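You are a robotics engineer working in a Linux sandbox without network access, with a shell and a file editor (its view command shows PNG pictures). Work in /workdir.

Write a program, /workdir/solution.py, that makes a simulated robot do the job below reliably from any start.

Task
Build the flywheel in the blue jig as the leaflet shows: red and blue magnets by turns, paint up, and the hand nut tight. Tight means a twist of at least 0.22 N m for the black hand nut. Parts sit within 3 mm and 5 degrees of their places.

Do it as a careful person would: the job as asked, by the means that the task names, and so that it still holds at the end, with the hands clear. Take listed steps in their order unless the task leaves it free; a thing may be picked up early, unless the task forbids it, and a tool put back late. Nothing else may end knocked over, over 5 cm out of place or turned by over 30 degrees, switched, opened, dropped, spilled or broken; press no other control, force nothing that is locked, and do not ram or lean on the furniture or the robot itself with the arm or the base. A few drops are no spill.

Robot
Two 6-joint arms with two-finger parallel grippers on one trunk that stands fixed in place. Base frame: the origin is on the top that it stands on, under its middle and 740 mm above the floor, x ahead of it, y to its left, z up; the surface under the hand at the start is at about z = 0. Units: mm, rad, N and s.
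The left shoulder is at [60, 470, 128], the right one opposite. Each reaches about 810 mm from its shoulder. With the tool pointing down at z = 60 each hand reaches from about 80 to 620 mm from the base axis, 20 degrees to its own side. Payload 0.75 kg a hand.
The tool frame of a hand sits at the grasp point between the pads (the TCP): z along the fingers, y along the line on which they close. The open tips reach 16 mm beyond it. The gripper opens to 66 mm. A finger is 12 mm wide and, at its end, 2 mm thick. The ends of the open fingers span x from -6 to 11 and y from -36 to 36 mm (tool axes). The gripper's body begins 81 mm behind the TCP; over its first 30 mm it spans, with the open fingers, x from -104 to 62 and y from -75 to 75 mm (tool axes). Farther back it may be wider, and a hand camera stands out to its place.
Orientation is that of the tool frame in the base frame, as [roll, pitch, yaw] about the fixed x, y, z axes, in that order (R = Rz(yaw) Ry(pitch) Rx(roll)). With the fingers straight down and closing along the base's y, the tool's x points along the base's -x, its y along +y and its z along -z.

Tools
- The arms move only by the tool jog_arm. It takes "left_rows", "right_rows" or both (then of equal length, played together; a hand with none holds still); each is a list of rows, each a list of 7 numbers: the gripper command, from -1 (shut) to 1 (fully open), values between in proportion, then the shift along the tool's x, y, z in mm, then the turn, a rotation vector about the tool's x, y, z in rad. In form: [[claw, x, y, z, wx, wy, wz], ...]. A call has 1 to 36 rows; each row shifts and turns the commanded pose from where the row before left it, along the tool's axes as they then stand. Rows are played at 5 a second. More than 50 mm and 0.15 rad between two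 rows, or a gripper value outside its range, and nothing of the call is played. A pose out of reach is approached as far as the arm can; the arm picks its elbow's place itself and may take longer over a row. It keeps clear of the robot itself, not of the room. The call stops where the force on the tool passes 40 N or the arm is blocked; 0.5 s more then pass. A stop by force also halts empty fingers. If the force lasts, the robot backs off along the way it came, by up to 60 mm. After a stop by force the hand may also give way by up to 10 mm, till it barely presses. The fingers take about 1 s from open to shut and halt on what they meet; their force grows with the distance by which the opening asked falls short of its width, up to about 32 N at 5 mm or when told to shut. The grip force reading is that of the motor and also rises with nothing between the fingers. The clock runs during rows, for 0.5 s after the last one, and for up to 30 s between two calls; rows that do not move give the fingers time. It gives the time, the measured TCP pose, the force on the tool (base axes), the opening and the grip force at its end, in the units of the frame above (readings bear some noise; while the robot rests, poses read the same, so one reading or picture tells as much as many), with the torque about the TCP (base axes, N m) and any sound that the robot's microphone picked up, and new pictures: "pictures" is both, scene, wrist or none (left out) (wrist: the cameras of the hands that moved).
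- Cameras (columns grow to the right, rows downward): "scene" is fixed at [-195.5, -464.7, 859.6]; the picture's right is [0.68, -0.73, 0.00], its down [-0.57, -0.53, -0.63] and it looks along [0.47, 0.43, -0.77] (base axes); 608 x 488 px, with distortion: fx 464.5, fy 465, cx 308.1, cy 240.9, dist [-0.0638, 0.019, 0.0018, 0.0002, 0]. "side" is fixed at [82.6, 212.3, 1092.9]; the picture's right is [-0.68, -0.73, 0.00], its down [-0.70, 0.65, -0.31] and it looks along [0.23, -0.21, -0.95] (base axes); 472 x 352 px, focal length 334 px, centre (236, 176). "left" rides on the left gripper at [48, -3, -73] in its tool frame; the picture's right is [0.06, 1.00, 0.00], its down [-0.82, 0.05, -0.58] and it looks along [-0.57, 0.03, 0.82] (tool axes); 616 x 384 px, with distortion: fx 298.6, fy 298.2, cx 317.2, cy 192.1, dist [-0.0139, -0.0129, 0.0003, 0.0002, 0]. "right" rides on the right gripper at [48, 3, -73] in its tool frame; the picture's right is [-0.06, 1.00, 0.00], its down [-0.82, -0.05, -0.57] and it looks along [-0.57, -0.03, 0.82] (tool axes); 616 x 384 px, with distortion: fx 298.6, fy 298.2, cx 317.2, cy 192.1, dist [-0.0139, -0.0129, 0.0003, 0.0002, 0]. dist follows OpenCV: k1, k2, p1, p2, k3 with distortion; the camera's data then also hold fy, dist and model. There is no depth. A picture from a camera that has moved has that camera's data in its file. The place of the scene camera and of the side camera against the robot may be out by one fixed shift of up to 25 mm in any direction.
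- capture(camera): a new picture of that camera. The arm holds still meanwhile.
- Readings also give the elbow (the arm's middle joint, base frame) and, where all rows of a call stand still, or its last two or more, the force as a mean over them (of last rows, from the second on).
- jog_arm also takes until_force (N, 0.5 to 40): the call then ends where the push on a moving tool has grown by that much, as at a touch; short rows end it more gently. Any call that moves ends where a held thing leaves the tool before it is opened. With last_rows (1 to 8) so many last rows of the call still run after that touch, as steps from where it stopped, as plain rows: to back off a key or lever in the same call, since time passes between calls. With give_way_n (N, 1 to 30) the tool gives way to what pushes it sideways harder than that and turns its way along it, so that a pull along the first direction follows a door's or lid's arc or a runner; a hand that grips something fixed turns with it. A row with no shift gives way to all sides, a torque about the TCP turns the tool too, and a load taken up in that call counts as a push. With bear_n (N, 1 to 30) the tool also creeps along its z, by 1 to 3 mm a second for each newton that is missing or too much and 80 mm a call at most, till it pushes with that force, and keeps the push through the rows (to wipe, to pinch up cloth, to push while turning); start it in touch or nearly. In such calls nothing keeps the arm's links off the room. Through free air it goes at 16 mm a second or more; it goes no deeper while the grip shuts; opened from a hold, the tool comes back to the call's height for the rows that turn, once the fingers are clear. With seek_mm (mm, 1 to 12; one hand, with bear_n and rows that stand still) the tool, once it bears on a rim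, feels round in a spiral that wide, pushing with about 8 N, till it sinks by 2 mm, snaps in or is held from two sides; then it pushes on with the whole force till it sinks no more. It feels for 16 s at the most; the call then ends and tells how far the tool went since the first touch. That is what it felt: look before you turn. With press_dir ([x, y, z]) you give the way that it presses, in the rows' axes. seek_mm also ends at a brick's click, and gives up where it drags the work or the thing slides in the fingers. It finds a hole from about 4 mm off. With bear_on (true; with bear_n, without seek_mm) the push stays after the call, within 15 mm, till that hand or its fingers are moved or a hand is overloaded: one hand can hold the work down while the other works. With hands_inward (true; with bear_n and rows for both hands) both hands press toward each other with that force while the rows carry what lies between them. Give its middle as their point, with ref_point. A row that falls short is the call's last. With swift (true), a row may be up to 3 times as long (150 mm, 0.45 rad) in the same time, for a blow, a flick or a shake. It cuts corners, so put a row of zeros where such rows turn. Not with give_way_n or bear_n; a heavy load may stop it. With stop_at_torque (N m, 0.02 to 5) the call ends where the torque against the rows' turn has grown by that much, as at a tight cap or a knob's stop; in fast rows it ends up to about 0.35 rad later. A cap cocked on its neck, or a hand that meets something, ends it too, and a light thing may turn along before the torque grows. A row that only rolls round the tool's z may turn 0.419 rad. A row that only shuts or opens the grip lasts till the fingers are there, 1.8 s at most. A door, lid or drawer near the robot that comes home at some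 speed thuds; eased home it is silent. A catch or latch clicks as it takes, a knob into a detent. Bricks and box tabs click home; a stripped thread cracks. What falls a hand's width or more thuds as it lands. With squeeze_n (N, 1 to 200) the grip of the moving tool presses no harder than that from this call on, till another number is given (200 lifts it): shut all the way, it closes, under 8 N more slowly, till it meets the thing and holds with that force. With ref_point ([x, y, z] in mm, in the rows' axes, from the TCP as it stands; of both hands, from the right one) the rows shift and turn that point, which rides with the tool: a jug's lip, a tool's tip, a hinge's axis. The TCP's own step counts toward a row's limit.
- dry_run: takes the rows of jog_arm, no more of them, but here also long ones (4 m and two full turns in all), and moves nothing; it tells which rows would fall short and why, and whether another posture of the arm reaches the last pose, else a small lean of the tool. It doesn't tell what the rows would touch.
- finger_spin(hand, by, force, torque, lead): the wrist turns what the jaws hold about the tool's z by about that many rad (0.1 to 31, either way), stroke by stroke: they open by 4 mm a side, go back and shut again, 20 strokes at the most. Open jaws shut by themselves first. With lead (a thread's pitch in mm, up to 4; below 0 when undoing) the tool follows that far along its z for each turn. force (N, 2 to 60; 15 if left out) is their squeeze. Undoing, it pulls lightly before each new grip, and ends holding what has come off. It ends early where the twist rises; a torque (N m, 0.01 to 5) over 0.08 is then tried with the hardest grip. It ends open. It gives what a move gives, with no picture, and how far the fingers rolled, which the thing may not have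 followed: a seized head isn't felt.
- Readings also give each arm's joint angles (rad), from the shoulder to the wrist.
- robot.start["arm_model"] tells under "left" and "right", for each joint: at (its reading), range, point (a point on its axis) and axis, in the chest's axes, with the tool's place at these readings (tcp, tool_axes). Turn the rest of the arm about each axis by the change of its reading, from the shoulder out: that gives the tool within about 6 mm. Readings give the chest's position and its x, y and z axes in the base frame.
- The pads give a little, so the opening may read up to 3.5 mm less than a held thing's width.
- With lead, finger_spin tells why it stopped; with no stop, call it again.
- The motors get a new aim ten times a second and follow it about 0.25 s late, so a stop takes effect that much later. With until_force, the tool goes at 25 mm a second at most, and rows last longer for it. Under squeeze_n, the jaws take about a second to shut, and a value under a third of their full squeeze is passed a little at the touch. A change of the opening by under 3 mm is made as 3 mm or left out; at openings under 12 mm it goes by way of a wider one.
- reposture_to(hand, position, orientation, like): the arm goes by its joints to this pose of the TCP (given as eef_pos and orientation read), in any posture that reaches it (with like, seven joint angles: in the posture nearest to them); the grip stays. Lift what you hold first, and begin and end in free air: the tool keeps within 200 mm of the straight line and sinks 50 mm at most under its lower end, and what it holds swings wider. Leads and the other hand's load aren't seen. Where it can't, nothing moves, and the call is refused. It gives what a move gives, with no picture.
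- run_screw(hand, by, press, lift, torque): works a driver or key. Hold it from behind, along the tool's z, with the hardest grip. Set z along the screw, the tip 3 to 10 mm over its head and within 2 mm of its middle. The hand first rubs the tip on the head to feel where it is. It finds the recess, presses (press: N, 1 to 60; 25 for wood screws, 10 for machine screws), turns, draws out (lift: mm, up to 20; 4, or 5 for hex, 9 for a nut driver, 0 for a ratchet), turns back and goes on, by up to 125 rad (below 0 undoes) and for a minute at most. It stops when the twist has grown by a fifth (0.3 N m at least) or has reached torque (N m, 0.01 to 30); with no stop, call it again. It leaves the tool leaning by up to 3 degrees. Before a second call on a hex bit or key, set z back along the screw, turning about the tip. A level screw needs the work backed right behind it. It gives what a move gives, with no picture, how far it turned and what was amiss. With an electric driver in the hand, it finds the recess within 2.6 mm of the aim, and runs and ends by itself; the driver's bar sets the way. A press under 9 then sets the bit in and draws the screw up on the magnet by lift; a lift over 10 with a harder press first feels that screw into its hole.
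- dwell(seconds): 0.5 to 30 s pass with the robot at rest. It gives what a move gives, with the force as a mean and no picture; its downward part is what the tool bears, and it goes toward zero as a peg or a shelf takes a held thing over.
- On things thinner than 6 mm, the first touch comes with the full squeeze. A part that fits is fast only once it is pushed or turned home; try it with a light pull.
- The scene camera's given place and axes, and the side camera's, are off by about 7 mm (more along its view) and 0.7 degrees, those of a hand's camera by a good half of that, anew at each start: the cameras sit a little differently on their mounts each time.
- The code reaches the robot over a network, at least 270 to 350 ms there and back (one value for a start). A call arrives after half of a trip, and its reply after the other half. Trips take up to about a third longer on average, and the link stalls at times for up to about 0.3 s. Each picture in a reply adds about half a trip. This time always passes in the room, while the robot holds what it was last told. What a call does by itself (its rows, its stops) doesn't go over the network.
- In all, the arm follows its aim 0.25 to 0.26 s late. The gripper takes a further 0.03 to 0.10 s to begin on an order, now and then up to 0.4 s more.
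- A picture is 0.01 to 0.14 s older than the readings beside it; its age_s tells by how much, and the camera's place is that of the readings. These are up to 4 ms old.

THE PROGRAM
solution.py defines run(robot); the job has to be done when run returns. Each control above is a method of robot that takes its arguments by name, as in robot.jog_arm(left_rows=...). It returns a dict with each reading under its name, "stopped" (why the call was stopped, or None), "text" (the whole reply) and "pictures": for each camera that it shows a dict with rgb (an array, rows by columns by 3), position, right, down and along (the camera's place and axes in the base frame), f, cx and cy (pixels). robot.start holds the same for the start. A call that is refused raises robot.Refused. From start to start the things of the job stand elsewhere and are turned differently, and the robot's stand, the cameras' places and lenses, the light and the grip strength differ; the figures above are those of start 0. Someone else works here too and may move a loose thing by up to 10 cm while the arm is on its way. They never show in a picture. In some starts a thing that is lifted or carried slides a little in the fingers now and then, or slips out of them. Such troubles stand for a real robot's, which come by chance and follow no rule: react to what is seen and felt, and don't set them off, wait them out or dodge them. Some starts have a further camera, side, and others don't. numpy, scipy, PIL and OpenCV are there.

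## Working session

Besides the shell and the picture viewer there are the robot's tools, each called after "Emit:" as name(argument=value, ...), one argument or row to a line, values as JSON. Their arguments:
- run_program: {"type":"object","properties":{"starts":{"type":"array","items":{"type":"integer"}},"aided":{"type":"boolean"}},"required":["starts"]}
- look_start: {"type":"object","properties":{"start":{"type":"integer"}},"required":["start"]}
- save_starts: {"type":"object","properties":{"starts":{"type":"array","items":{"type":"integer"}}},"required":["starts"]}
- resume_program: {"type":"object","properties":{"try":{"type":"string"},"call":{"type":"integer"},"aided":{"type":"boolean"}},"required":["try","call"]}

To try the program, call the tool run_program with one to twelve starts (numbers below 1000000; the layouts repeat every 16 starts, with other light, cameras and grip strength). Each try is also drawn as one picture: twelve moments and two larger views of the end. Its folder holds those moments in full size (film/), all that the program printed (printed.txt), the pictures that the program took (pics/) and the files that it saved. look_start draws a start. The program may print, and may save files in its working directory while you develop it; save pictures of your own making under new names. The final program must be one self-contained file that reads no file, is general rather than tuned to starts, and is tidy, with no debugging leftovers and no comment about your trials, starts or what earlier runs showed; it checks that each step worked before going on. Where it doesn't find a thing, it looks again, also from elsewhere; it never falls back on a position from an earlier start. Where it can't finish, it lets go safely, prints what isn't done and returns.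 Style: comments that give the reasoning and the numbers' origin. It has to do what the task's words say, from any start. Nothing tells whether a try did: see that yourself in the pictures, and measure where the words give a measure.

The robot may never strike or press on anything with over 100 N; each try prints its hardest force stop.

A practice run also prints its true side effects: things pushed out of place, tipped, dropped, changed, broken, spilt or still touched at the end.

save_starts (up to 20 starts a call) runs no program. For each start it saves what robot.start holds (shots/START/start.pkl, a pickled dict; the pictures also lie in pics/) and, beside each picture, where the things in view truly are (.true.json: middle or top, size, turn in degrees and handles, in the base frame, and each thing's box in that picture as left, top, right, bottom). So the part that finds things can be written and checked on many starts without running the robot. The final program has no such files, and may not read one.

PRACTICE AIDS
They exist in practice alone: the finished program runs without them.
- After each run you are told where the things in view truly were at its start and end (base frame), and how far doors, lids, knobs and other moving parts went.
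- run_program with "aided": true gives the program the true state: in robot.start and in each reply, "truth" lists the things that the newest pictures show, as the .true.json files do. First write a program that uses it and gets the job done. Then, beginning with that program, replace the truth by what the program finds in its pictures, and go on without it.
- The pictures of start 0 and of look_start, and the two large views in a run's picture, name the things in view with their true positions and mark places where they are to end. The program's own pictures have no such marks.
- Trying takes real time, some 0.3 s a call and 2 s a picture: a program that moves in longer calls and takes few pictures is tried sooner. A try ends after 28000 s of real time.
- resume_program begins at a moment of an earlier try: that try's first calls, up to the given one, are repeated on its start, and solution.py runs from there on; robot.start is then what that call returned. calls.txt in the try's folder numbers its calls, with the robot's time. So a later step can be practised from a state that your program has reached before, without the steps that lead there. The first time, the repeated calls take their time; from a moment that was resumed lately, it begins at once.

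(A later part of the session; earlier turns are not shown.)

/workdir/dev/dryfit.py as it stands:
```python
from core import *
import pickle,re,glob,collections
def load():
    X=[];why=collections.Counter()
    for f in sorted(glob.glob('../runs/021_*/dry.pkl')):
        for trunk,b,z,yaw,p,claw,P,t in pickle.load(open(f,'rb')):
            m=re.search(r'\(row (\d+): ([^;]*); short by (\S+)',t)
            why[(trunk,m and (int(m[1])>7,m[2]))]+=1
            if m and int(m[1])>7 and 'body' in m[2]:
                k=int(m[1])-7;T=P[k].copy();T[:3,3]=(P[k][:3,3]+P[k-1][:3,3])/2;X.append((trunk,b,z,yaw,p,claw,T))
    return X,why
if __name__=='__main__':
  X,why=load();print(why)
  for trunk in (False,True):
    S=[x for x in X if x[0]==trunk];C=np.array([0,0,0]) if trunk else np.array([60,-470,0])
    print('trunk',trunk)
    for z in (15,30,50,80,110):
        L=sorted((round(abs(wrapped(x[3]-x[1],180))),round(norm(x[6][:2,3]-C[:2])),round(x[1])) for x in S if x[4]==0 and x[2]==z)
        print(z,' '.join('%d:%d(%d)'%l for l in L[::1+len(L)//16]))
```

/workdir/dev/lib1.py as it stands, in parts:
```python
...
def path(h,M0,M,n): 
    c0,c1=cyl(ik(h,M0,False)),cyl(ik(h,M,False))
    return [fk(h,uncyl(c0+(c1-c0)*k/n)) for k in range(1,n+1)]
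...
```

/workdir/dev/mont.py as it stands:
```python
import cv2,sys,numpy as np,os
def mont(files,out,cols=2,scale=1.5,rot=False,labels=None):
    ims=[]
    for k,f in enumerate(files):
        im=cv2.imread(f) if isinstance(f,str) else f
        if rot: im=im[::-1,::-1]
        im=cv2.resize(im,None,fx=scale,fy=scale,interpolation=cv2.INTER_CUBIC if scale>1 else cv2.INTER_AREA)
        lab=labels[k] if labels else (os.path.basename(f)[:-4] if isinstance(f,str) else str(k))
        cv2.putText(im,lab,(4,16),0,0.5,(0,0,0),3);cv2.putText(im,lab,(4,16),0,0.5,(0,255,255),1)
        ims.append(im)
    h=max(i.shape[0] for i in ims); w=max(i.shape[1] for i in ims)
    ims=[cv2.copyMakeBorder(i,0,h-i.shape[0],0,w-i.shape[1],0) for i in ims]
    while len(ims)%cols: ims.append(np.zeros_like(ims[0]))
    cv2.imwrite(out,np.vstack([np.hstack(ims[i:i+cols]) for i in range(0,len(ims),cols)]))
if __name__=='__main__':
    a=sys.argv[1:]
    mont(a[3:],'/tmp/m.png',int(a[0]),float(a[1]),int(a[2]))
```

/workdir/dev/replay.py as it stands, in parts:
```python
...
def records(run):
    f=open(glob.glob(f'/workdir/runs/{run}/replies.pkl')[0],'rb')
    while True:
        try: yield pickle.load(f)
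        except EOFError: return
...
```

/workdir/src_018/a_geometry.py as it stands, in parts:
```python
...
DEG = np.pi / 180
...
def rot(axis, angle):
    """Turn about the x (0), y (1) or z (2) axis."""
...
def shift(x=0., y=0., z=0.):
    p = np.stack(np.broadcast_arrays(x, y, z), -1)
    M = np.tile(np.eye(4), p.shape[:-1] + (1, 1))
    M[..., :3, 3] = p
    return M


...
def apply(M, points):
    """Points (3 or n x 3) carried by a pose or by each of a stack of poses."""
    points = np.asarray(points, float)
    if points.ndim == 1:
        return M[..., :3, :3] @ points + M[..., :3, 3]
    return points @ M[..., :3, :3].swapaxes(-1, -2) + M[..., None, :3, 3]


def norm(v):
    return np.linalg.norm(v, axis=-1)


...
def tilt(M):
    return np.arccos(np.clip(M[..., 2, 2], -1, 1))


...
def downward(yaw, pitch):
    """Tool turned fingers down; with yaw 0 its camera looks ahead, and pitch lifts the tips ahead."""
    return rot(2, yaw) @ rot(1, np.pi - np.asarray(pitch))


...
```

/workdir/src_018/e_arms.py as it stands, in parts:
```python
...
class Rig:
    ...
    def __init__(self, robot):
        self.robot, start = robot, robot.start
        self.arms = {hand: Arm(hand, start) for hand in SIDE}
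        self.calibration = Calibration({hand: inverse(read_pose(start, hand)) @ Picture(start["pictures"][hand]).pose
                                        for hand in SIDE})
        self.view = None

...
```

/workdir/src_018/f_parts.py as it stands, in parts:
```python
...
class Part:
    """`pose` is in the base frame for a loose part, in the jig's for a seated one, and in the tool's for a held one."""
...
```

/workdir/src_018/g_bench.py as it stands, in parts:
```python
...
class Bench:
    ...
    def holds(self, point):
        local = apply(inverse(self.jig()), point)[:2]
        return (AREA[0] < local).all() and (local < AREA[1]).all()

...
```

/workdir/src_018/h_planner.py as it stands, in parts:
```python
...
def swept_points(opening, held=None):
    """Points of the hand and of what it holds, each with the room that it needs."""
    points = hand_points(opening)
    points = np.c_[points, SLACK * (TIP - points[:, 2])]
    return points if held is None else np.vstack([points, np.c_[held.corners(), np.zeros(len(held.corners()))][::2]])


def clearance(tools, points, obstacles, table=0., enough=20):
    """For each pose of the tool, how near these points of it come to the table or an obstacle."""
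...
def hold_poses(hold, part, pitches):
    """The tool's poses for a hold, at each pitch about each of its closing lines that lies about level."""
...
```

```bash
cd /workdir/dev; export OMP_NUM_THREADS=1; timeout 500 python3 - <<'E'
from dryfit import *
from scipy.optimize import least_squares
X,_=load()
S=[x for x in X if x[0]];T=np.array([x[6] for x in S])
c=clearance(T,swept_points(20),ROBOT_PARTS[:2],table=-1e3,enough=80)
print(np.percentile(c,[1,10,50,90,99]).round())
print(' '.join('y%d p%d z%d b%d: r%d c%d;'%(x[3],x[4],x[2],x[1],norm(x[6][:2,3]),k) for x,k in zip(S,c) if k>8))
def m(T):
    w=apply(shift(-60,470)@T,np.array([[0,42,-12],[0,-42,-12],[0,42,-76],[0,-42,-76.]]));w[:,2]=np.maximum(w[:,2]-47,0)
    return (norm(w)-[124,124,143,143]).min()
for l in (-20,-14,0,14,20): print(l,[round(m(shift(200,-470,17)@downward(45*DEG,p*DEG)@rot(0,l*DEG)@shift(z=-14.6))) for p in (0,-20,-30,-40)])
S=[x for x in X if not x[0]];print(np.percentile([m(x[6]) for x in S if x[2]<100],[1,10,50,90,97,99]).round(), np.percentile([m(x[6]) for x in S if x[2]>100],[1,10,50,90,97,99]).round())
print(' '.join('y%d p%d z%d b%d: r%d m%d;'%(x[3],x[4],x[2],x[1],norm(x[6][:2,3]-(60,-470)),m(x[6])) for x in S if m(x[6])>17))
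E
```

```text
[-46. -38. -26. -11.   6.]
y-32 p-46 z50 b-95: r87 c15;
-20 [-3, 8, 13, 18]
-14 [-6, 5, 10, 14]
0 [-14, -2, 2, 5]
14 [-27, -7, -5, -3]
20 [-32, -11, -8, -7]
[-11.  -5.   2.  12.  22.  32.] [-31. -30. -23.   5.  33.  49.]
y-161 p-34 z80 b21: r197 m31; y11 p22 z30 b45: r192 m25; y-141 p-34 z30 b-52: r217 m21; y131 p-35 z15 b-29: r217 m17; y-139 p-24 z30 b58: r202 m17; y-141 p-38 z80 b-56: r207 m27; y45 p1 z50 b-51: r167 m17; y-169 p0 z15 b3: r157 m18; y-114 p0 z50 b-37: r177 m17; y-143 p-43 z80 b-15: r217 m31; y178 p-47 z110 b34: r222 m62; y0 p30 z30 b45: r207 m36; y-4 p15 z15 b-67: r187 m30; y174 p-29 z110 b-32: r162 m38; y164 p-11 z30 b-60: r182 m27; y166 p-24 z110 b-18: r147 m30; y6 p-27 z80 b92: r127 m17; y-9 p24 z15 b55: r197 m24; y143 p-25 z30 b-1: r217 m31; y2 p3 z15 b-24: r172 m33; y165 p-24 z80 b18: r167 m22; y-176 p-31 z80 b-5: r202 m49; y9 p-40 z80 b-34: r132 m22; y-170 p0 z15 b36: r157 m19;
```

```bash
cd /workdir/dev; export OMP_NUM_THREADS=1; python3 - <<'E'
from replay import *
import re,collections
for n,(name,kw,r) in enumerate(records('018_start98')):
    if n in (358,359,360): print(n,[k for k in r if k not in('pictures','truth','text')] if n==358 else '',r['text'][:420].replace('\n',' | '),'...',r['text'][-300:].replace('\n',' | '),'\n')
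E
grep "^35[7-9] \|^36[0-4] " ../runs/018_start98/out.txt | grep move | cut -c1-150; grep "^227 " ../runs/018_start102/out.txt | cut -c1-250
```

```text
358 ['stopped', 'time_s', 'left_eef_pos', 'left_orientation', 'left_contact_force', 'left_moment', 'left_grip_width', 'left_gripper_force', 'left_joint angles', 'left_elbow', 'right_eef_pos', 'right_orientation', 'right_contact_force', 'right_moment', 'right_grip_width', 'right_gripper_force', 'right_joint angles', 'right_elbow', 'right hand out of reach, approached as far as the arm can', "right joints allow a turn about the tool's z of", 'chest position', 'chest axes'] time_s: 1202.2 | left_eef_pos: [301.2, 467.7, 199.4] | left_orientation: [-3.08, 0.012, -3.077] | left_contact_force: [0.4, 0.3, 0.9] | left_moment: [-0.02, 0.0, 0.0] | left_grip_width: 66.1 | left_gripper_force: 0.0 | left_joint angles: [-0.04, -0.394, 0.0, 2.063, 0.061, 1.461, 0.017] | left_elbow: [-0.1, 468.0, 428.0] | right_eef_pos: [203.5, -477.6, 89.4] | right_orientation: [-3.096, 0.305, -0.777] | right_contact_force: [-0.3, -1.0,  ... ight hand out of reach, approached as far as the arm can: row 9 (row 9: the arm would meet the robot's body; short by 14.0 mm and 0.0 rad) | right joints allow a turn about the tool's z of: [5.76, -0.175] | chest position: [0.0, 0.1, 128.2] | chest axes: [[1.0, 0.0, 0.0], [0.0, 1.0, 0.0], [0.0, 0.0, 1.0]] 

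359  time_s: 1204.6 | left_eef_pos: [301.2, 467.7, 199.4] | left_orientation: [-3.08, 0.012, -3.077] | left_contact_force: [-0.1, 0.3, -0.9] | left_moment: [0.0, 0.01, -0.01] | left_grip_width: 66.1 | left_gripper_force: 0.0 | left_joint angles: [-0.04, -0.394, 0.0, 2.063, 0.061, 1.461, 0.017] | left_elbow: [-0.1, 468.0, 428.0] | right_eef_pos: [216.1, -480.8, 65.8] | right_orientation: [-3.077, 0.274, -0.766] | right_contact_force: [0.2, -1.4 ... h: 15.8 | right_gripper_force: 0.0 | right_joint angles: [-0.298, -0.365, 0.0, 2.545, 0.194, 1.185, -2.759] | right_elbow: [11.0, -455.0, 429.7] | right joints allow a turn about the tool's z of: [5.76, -0.175] | chest position: [0.0, 0.1, 128.2] | chest axes: [[1.0, 0.0, 0.0], [0.0, 1.0, 0.0], [0.0, 0.0, 1.0]] 

360  time_s: 1205.8 | left_eef_pos: [301.2, 467.7, 199.4] | left_orientation: [-3.08, 0.012, -3.077] | left_contact_force: [0.8, 0.7, 0.7] | left_moment: [-0.02, 0.02, -0.01] | left_grip_width: 66.1 | left_gripper_force: 0.1 | left_joint angles: [-0.04, -0.394, 0.0, 2.063, 0.061, 1.461, 0.017] | left_elbow: [-0.1, 468.0, 428.0] | right_eef_pos: [228.1, -483.7, 95.1] | right_orientation: [-3.061, 0.251, -0.761] | right_contact_force: [0.6, 0.9, ... h: 15.8 | right_gripper_force: 0.0 | right_joint angles: [-0.298, -0.408, 0.0, 2.461, 0.192, 1.283, -2.742] | right_elbow: [-0.9, -450.9, 427.1] | right joints allow a turn about the tool's z of: [5.76, -0.175] | chest position: [0.0, 0.1, 128.2] | chest axes: [[1.0, 0.0, 0.0], [0.0, 1.0, 0.0], [0.0, 0.0, 1.0]] 

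357 1199 ~     move 37 miss [5.2 -1.7 6.8|-0.3 -1.3 -0.0] dq [ -2.2 -15.6 -18.4   2.1  11.7  -1.6] way [-1.  1.  1.  1. -1. -1.] w 65.7
358 1202 ~     move 13 miss [3.2 -2.1 39.4|-0.1 -0.8 -0.2] dq [  -9.3 -100.5  -84.6  -10.1  169.9   27.8] way [ 1.  1.  1.  1. -1. -1.] w 15.8
359 1205 ~     move 7 miss [15.7 -4.7 33.1|-0.7 -2.7 0.2] dq [ -0.9 -80.9 -85.5  -9.8 116.8  20.5] way [ 1.  1.  1.  1. -1. -1.] w 15.8
360 1206 ~     move 2 miss [12.0 -2.9 29.3|-0.3 -1.6 0.0] dq [  0.6 -42.6 -85.1  -3.1  98.7  18.2] way [0. 0. 0. 0. 0. 0.] w 15.8
361 1214 ~     move 35 miss [10.6 -4.1 19.9|-0.6 -2.0 -0.2] dq [ -3.8 -34.2 -58.   -2.6  54.5   9.6] way [-1.  1.  1.  1. -1. -1.] w 65.5
362 1217 ~     move 12 miss [11.2 -3.1 16.5|-0.5 -2.0 0.5] dq [ -2.4 -29.3 -49.6  -5.5  43.2  -4.4] way [ 1.  1.  1.  1. -1. -1.] w 15.8
363 1219 ~     move 5 miss [10.6 -2.3 13.1|-0.4 -1.7 -0.2] dq [ -0.3 -26.1 -40.   -5.3  34.9   9.7] way [ 1.  1.  1.  1. -1. -1.] w 15.8
364 1221 ~     move 3 miss [8.2 -2.0 11.3|-0.2 -1.2 0.2] dq [ -3.1 -14.1 -36.2  -2.4  28.6  -3. ] way [ 0. -1. -1. -1.  1.  1.] w 15.8
227 792 ~     move 30 miss [-398.1 432.4 176.0|-1.5 0.8 20.1] dq [1557.4 -363.6  -47.9  359.3  631.6 1196. ] way [-1.  1. -1. -1. -1. -1.] w 66.1
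227 792 trouble: a move was refused: row 1 steps farther than a row can; nothing moved
```

```bash
cd /workdir/dev; export OMP_NUM_THREADS=1; python3 - <<'E'
from replay import *
import re,collections,glob,os
keys=collections.Counter()
for run in sorted(glob.glob('../runs/018_*')):
    out=[]
    for n,(name,kw,r) in enumerate(records(os.path.basename(run))):
        for k in r:
            keys[re.sub('left|right','',k)]+=1
            if 'out of reach' in k: out.append((n,re.sub(r'.*: ','',r[k])[:70]))
    print(run[-6:],len(out),out[:4])
print({k:v for k,v in keys.items() if v<3000})
E
```

```text
art100 0 []
art101 0 []
art102 3 [(225, 'joint 5 at its end (1 is at the shoulder); short by 14.0 mm and 0.035 '), (226, 'joint 5 at its end (1 is at the shoulder); short by 33.0 mm and 0.017 '), (227, 'joint 5 at its end (1 is at the shoulder); short by 39.0 mm and 0.07 r')]
art103 0 []
art104 0 []
art109 0 []
art110 0 []
art111 0 []
tart96 0 []
tart97 0 []
tart98 21 [(260, "the arm would meet the robot's body; short by 16.0 mm and 0.0 rad)"), (264, "the arm would meet the robot's body; short by 7.0 mm and 0.0 rad)"), (270, "the arm would meet the robot's body; short by 13.0 mm and 0.0 rad)"), (274, "the arm would meet the robot's body; short by 6.0 mm and 0.0 rad)")]
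tart99 0 []
{'arm_model': 12, '_mean force': 1246, 'stopped in row 10 ( hand)': 2, 'stopped in row 2 ( hand)': 1, 'stops so far': 1530, 'stopped in row 5 ( hand)': 53, 'stopped in row 4 ( hand)': 1, 'stopped in row 6 ( hand)': 8, ' hand out of reach, approached as far as the arm can': 24, 'heard': 1, 'stopped in row 1 ( hand)': 2, 'stopped in row 23 ( hand)': 1}
```

```bash
cd /workdir/dev; export OMP_NUM_THREADS=1; python3 - <<'E'
from core import *
seated=[]
for step in STEPS:
    kind=KINDS[step.name];seat=step.seats[-1];hold=kind.holds[0]
    built=[(JIG,np.eye(4))]+seated+[(kind.shape,s) for s in step.seats[:-1]]
    tools=np.vstack([hold_poses(h,Part(kind,seat),np.array([-20,-10,0,10,20])*DEG) for h in kind.holds if h.seats]) if not hold.spins else None
    if tools is not None and kind.drop:
        lean=np.pi-tilt(tools)
        print(step.name,'entry',kind.entry,'drop',kind.drop)
        for h in np.arange(kind.drop,kind.entry-1,1.5):
            r=clearance(shift(z=h)@tools,swept_points(hold.width+RELEASE),built)
            print('  h %.1f best %.1f upright best %.1f median %.1f worst %.1f'%(h,r.max(),r[lean<.01].max(),np.median(r[lean<.01]),r[lean<.01].min()))
            if r[lean<.01].min()>4.5: break
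    seated+=[(kind.shape,s) for s in step.seats]
E
```

```text
rivet entry 17 drop 4
  h 4.0 best 2.0 upright best 2.0 median -3.2 worst -4.3
  h 5.5 best 3.5 upright best 3.5 median -3.2 worst -4.3
  h 7.0 best 4.3 upright best 4.2 median -2.7 worst -4.3
  h 8.5 best 5.0 upright best 4.2 median -2.3 worst -4.3
  h 10.0 best 5.3 upright best 4.2 median -2.3 worst -4.3
  h 11.5 best 5.6 upright best 5.0 median -1.9 worst -4.3
  h 13.0 best 6.2 upright best 5.0 median -0.8 worst -3.4
  h 14.5 best 6.6 upright best 5.0 median -0.8 worst -3.3
cage entry 30 drop 5
  h 5.0 best 1.1 upright best 1.1 median 1.1 worst 1.1
  h 6.5 best 1.7 upright best 1.7 median 1.7 worst 1.7
  h 8.0 best 2.5 upright best 2.5 median 2.5 worst 2.5
  h 9.5 best 2.5 upright best 2.5 median 2.5 worst 2.5
  h 11.0 best 3.8 upright best 3.8 median 3.8 worst 3.8
  h 12.5 best 4.0 upright best 3.8 median 3.8 worst 3.8
  h 14.0 best 4.5 upright best 4.5 median 4.5 worst 4.5
red magnet entry 28.5 drop 13
  h 13.0 best 1.5 upright best 1.5 median 1.5 worst 1.5
  h 14.5 best 3.0 upright best 3.0 median 3.0 worst 3.0
  h 16.0 best 4.5 upright best 4.5 median 4.5 worst 4.5
blue magnet entry 28.5 drop 13
  h 13.0 best 1.5 upright best 1.5 median 1.5 worst 1.5
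  h 14.5 best 3.0 upright best 3.0 median 3.0 worst 3.0
  h 16.0 best 4.5 upright best 4.5 median 4.5 worst 4.5
liner entry 14.5 drop 4
  h 4.0 best 1.2 upright best 1.0 median 1.0 worst 1.0
  h 5.5 best 1.7 upright best 1.7 median 1.7 worst 1.7
  h 7.0 best 2.6 upright best 2.4 median 2.4 worst 2.4
  h 8.5 best 2.7 upright best 2.7 median 2.7 worst 2.7
  h 10.0 best 4.2 upright best 4.2 median 4.2 worst 4.2
  h 11.5 best 5.7 upright best 5.7 median 5.7 worst 5.7
```

```bash
cd /workdir; for r in runs/018_*; do grep -n -B12 "trouble: .*can't be reached" $r/out.txt | grep "PART\|trouble" | sed "s/^/${r:14} /" | cut -c1-120 | grep -B1 trouble | grep PART | awk '{k=$1" "$5" "int($(NF-6)) ; print}' | head -7; done; grep -h "   grip " runs/018_*/out.txt | awk '{print $6, $4}' | sort -n | awk '{a[$1]=a[$1]" "$2} END{for(k in a){n=split(a[k],v," "); print k, n, v[1],v[2],v[3], v[int(n/2)+1], v[n-1], v[n]}}'
```

```text
110 957-222 917 PART rivet 1.45 (322.5 -45.6 77.2 t179.6 h-169.3) None
3.3 12 3.4 3.5 3.5 3.6 3.7 3.7
6.2 65 11.8 11.8 12.2 5.0 5.2 5.3
34.5 18 31.0 31.0 31.0 31.0 31.1 31.1
11.0 84 0.0 0.0 0.0 9.5 9.6 9.6
2.0 19 1.3 1.4 1.4 1.5 1.6 1.6
32.7 17 31.0 31.2 31.2 31.2 31.2 31.2
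31.0 13 30.0 30.1 30.2 30.3 30.4 30.5
24.0 2 22.9 23.2  23.2 22.9 23.2
7.4 3 6.3 6.5 6.8 6.5 6.5 6.8
```

```bash
cd /workdir; ls; wc -l src/*; cat src/f_parts.py
```

```text
build.py
dev
pics
runs
shots
solution.py
src
src_016
src_018
start0
   196 src/a_geometry.py
   286 src/b_shapes.py
   297 src/c_vision.py
   127 src/d_calibration.py
   233 src/e_arms.py
   163 src/f_parts.py
   279 src/g_bench.py
   269 src/h_planner.py
   728 src/i_job.py
  2578 total


# ------------------------------------------------------------------- parts

def turns(n, period=2 * np.pi):
    return rot(2, np.arange(n) * period / n)


@dataclass
class Hold:
    """A way to grip: the point between the pads and the closing line's azimuths, in the part's frame;
    the width there, and how far below that point the tips reach."""
    point: tuple
    width: float
    dip: float
    azimuths: tuple = (0, 180)
    round_axis: bool = False  # the point goes round with the azimuth
    seats: bool = True  # the part can be set in with this hold
    cost: float = 0.
    spins: bool = False  # the part has to sit on the tool's own axis
    lean: float = 0.  # of the closing line, in degrees

    @property
    def tips(self):
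        """By how many degrees the part may tip about the tool's x. A ring that hangs by
        its wall pries the jaws apart, and a part that is gripped askew may settle on the pads."""
        return np.arange(-12, 13, 3) if self.round_axis else np.unique([0, self.lean / 2, self.lean])


@dataclass(eq=False)
class Kind:
    """A sort of part. The heights are those over its seat."""
    name: str
    shape: Shape
    tint: str  # the colour to search for, if it has one
    symmetry: int  # how many turns make it look and fit the same
    holds: list
    mass: float  # kg, from the arm's sag
    hover: float  # the part and the fingers are clear of everything
    entry: float  # it meets its tight fit
    drop: float = 0.  # it is let go
    tumbled: tuple = ()  # the ways it can lie, other than upright
    mark: np.ndarray = None  # the few edges that tell its sixths of a turn apart
    tops: np.ndarray = None  # points at which it can be pressed home
    patience: int = 12  # how often it is tried in its fit before it is gripped anew

    @property
    def large(self):
        return bool(self.shape.radius > 30)

    def rise(self, pose):
        """How high the highest point of its underside is, in a pose that is about upright."""
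        return (apply(pose, self.shape.corners)[:, 2] - self.shape.corners[:, 2]).max()

    def looks(self, step, attitude=None):
        """Poses about the vertical through its middle that cover the ways it can look, `step` mm apart at its rim."""
        symmetry = self.symmetry if attitude is None else 1
        count = 1 if symmetry == ROUND else int(np.clip(2 * np.pi / symmetry * self.shape.radius / step, 3, 72))
        attitude = np.eye(4) if attitude is None else attitude
        lowest = apply(attitude, self.shape.corners)[:, 2].min()
        return turns(count, 2 * np.pi / symmetry) @ shift(*-apply(attitude, self.shape.middle)[:2], -lowest) @ attitude

    def leaning(self, pose, angles=(10, 20)):
        """The pose tipped every way by these angles (degrees), with its lowest point kept as high as it is."""
        poses = np.array([nudged(pose, np.r_[0, 0, 0, a * DEG * axis], self.shape.middle) for a in angles for axis in ring_of(1, 0, 8)])
        lowest = apply(poses, self.shape.corners)[..., 2].min(1)
        return shift(z=apply(pose, self.shape.corners)[:, 2].min() - lowest) @ poses

    def turned(self, sighting, pose):
        """The pose turned by the sixths that put the part's mark where the picture shows it."""
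        if self.mark is None:
            return pose
        sighting = copy(sighting)
        sighting.members = [(self.shape.marked(self.mark), np.eye(4))]
        log("     marks", np.array([sighting.slide(p, .1)[0] for p in pose @ turns(6)]), level=2)  #DEV
        return max(pose @ turns(6), key=lambda turned: sighting.slide(turned, .1)[0])


ROUND, ALL_ROUND, NOTCHES = 24, range(0, 360, 15), range(30, 360, 60)


def wall_holds(radius, z, width, dip, azimuths=ALL_ROUND):
    """Holds on a ring's wall, with the camera on either side."""
    return [Hold((radius * s, 0, z), width, dip, tuple(a + 90 - 90 * s for a in azimuths), round_axis=True) for s in (1, -1)]


def ring_of(radius, z, count, first=0.):
    return apply(rot(2, first * DEG) @ turns(count), (radius, 0, z))


def magnet_kind(colour):
    # The outer finger can't enter the cup, so a magnet is held by its top and falls the last half of its height.
    return Kind(colour + " magnet", magnet_shape(colour), colour, 1,
                [Hold((0, 0, 20.5), 6.2, 3.5), Hold((.3, 0, 14), 32.7, 5, (90, 270), seats=False, cost=1)],
                mass=.03, hover=42, entry=28.5, drop=13, tumbled=tuple(rot(1, np.array([90, -90, 180]) * DEG)),
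                tops=ring_of(-.5, 24, 1))


KINDS = {kind.name: kind for kind in (
    Kind("cup", CUP, "brass", 2, wall_holds(53.85, 17, 3.3, 7), mass=.57, hover=66, entry=5.7, mark=PIN_HOLES,
         tops=ring_of(27, 4, 6)),
    Kind("cage", CAGE, "green", 8, wall_holds(43.6, 22, 2, 3.5, range(0, 360, 45)), mass=.02, hover=45, entry=30, drop=5,
         tops=ring_of(43.6, 26, 8, 22.5)),
    # The bar is too long to be gripped end to end, so one that lies across the far end of the reach is gripped askew.
    Kind("bar", BAR, "orange", 2, [Hold((x, 0, 7), 24, 4, (90, 270), cost=abs(x) / 15) for x in (0, -20, 20)]
         + [Hold((0, 0, 8), 24.5, 4, (90, 270), seats=False, cost=3, lean=lean) for lean in (-14, 14)],
         mass=.08, hover=38, entry=24, tops=ring_of(22, 12, 2)),
    magnet_kind("red"), magnet_kind("blue"),
    Kind("hub", HUB, "grey", 1, [Hold((0, 0, 16), 31, 6, ALL_ROUND)], mass=.22, hover=62, entry=23, mark=KEYWAY,
         tops=ring_of(28, 5, 6)),
    Kind("nut", NUT, "black", 6, [Hold((0, 0, 17), 34.5, 8, NOTCHES, spins=True), Hold((0, 0, 17), 34.5, 7, NOTCHES, seats=False)],
         mass=.03, hover=26, entry=10.7, drop=8),
    Kind("liner", LINER, None, ROUND, wall_holds(43.75, 15.2, 7.4, 2.5), mass=.02, hover=32, entry=14.5, drop=4,
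         tops=ring_of(44, 16, 12)),
    Kind("rivet", RIVET, None, ROUND, [Hold((0, 0, 19.5), 11, 4.5, ALL_ROUND)], mass=.01, hover=34, entry=17, drop=4,
         tumbled=tuple(rot(1, np.array([80, 180]) * DEG)), tops=ring_of(0, 22, 1), patience=6))}


@dataclass(eq=False)
class Part:
    """`pose` is in the base frame for a loose part, in the jig's for a seated one, and in the tool's for a held one."""
    kind: Kind
    pose: np.ndarray
    likeness: float = 1.
    tries: int = 0  # at taking it up
    hold: Hold = None  # while it is held
    misses: int = 0  # at setting it in with this hold, or at finding it in its seat
    shunned: tuple = ()  # grips or views that have been tried
    seat: np.ndarray = None  # where the leaflet has it, once it is over its seat or in it
    firm: bool = False  # it has been felt to be home, or tight
    checked: bool = False  # it has been seen to be

    def middle(self):
        return apply(self.pose, self.kind.shape.middle)

    def corners(self):
        return apply(self.pose, self.kind.shape.corners)

    def settle(self, pose):
        """Notes where in its play a part sits in its seat."""
        self.pose = shift(*pose[:2, 3], self.seat[2, 3]) @ rot(2, heading(pose))


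@dataclass
class Step:
    """A step of the leaflet: a kind of part, its seats in the jig's frame, and the part that guides them."""
    name: str
    seats: np.ndarray
    guide: str = None


POCKETS = turns(8) @ shift(POCKET_RADIUS, 0, DISC_TOP + 5.5)
STEPS = [
    Step("cup", shift(z=[DISC_TOP])),
    Step("hub", shift(z=[DISC_TOP + 4])),
    # Opposite holes come first, as two rivets then line up the rest.
    Step("rivet", rot(2, np.array([90, 270, 30, 210, 150, 330]) * DEG) @ shift(27, 0, DISC_TOP - 8), "hub"),
    Step("cage", shift(z=[DISC_TOP + 4]), "cup"),
    Step("red magnet", POCKETS[0::2], "cage"),
    Step("blue magnet", POCKETS[1::2], "cage"),
    Step("liner", shift(z=[DISC_TOP + 15.5]), "cage"),
    Step("bar", shift(z=[DISC_TOP + 31.8]) @ rot(2, 90 * DEG)),
    Step("nut", shift(z=[DISC_TOP + 43.8]))]
```

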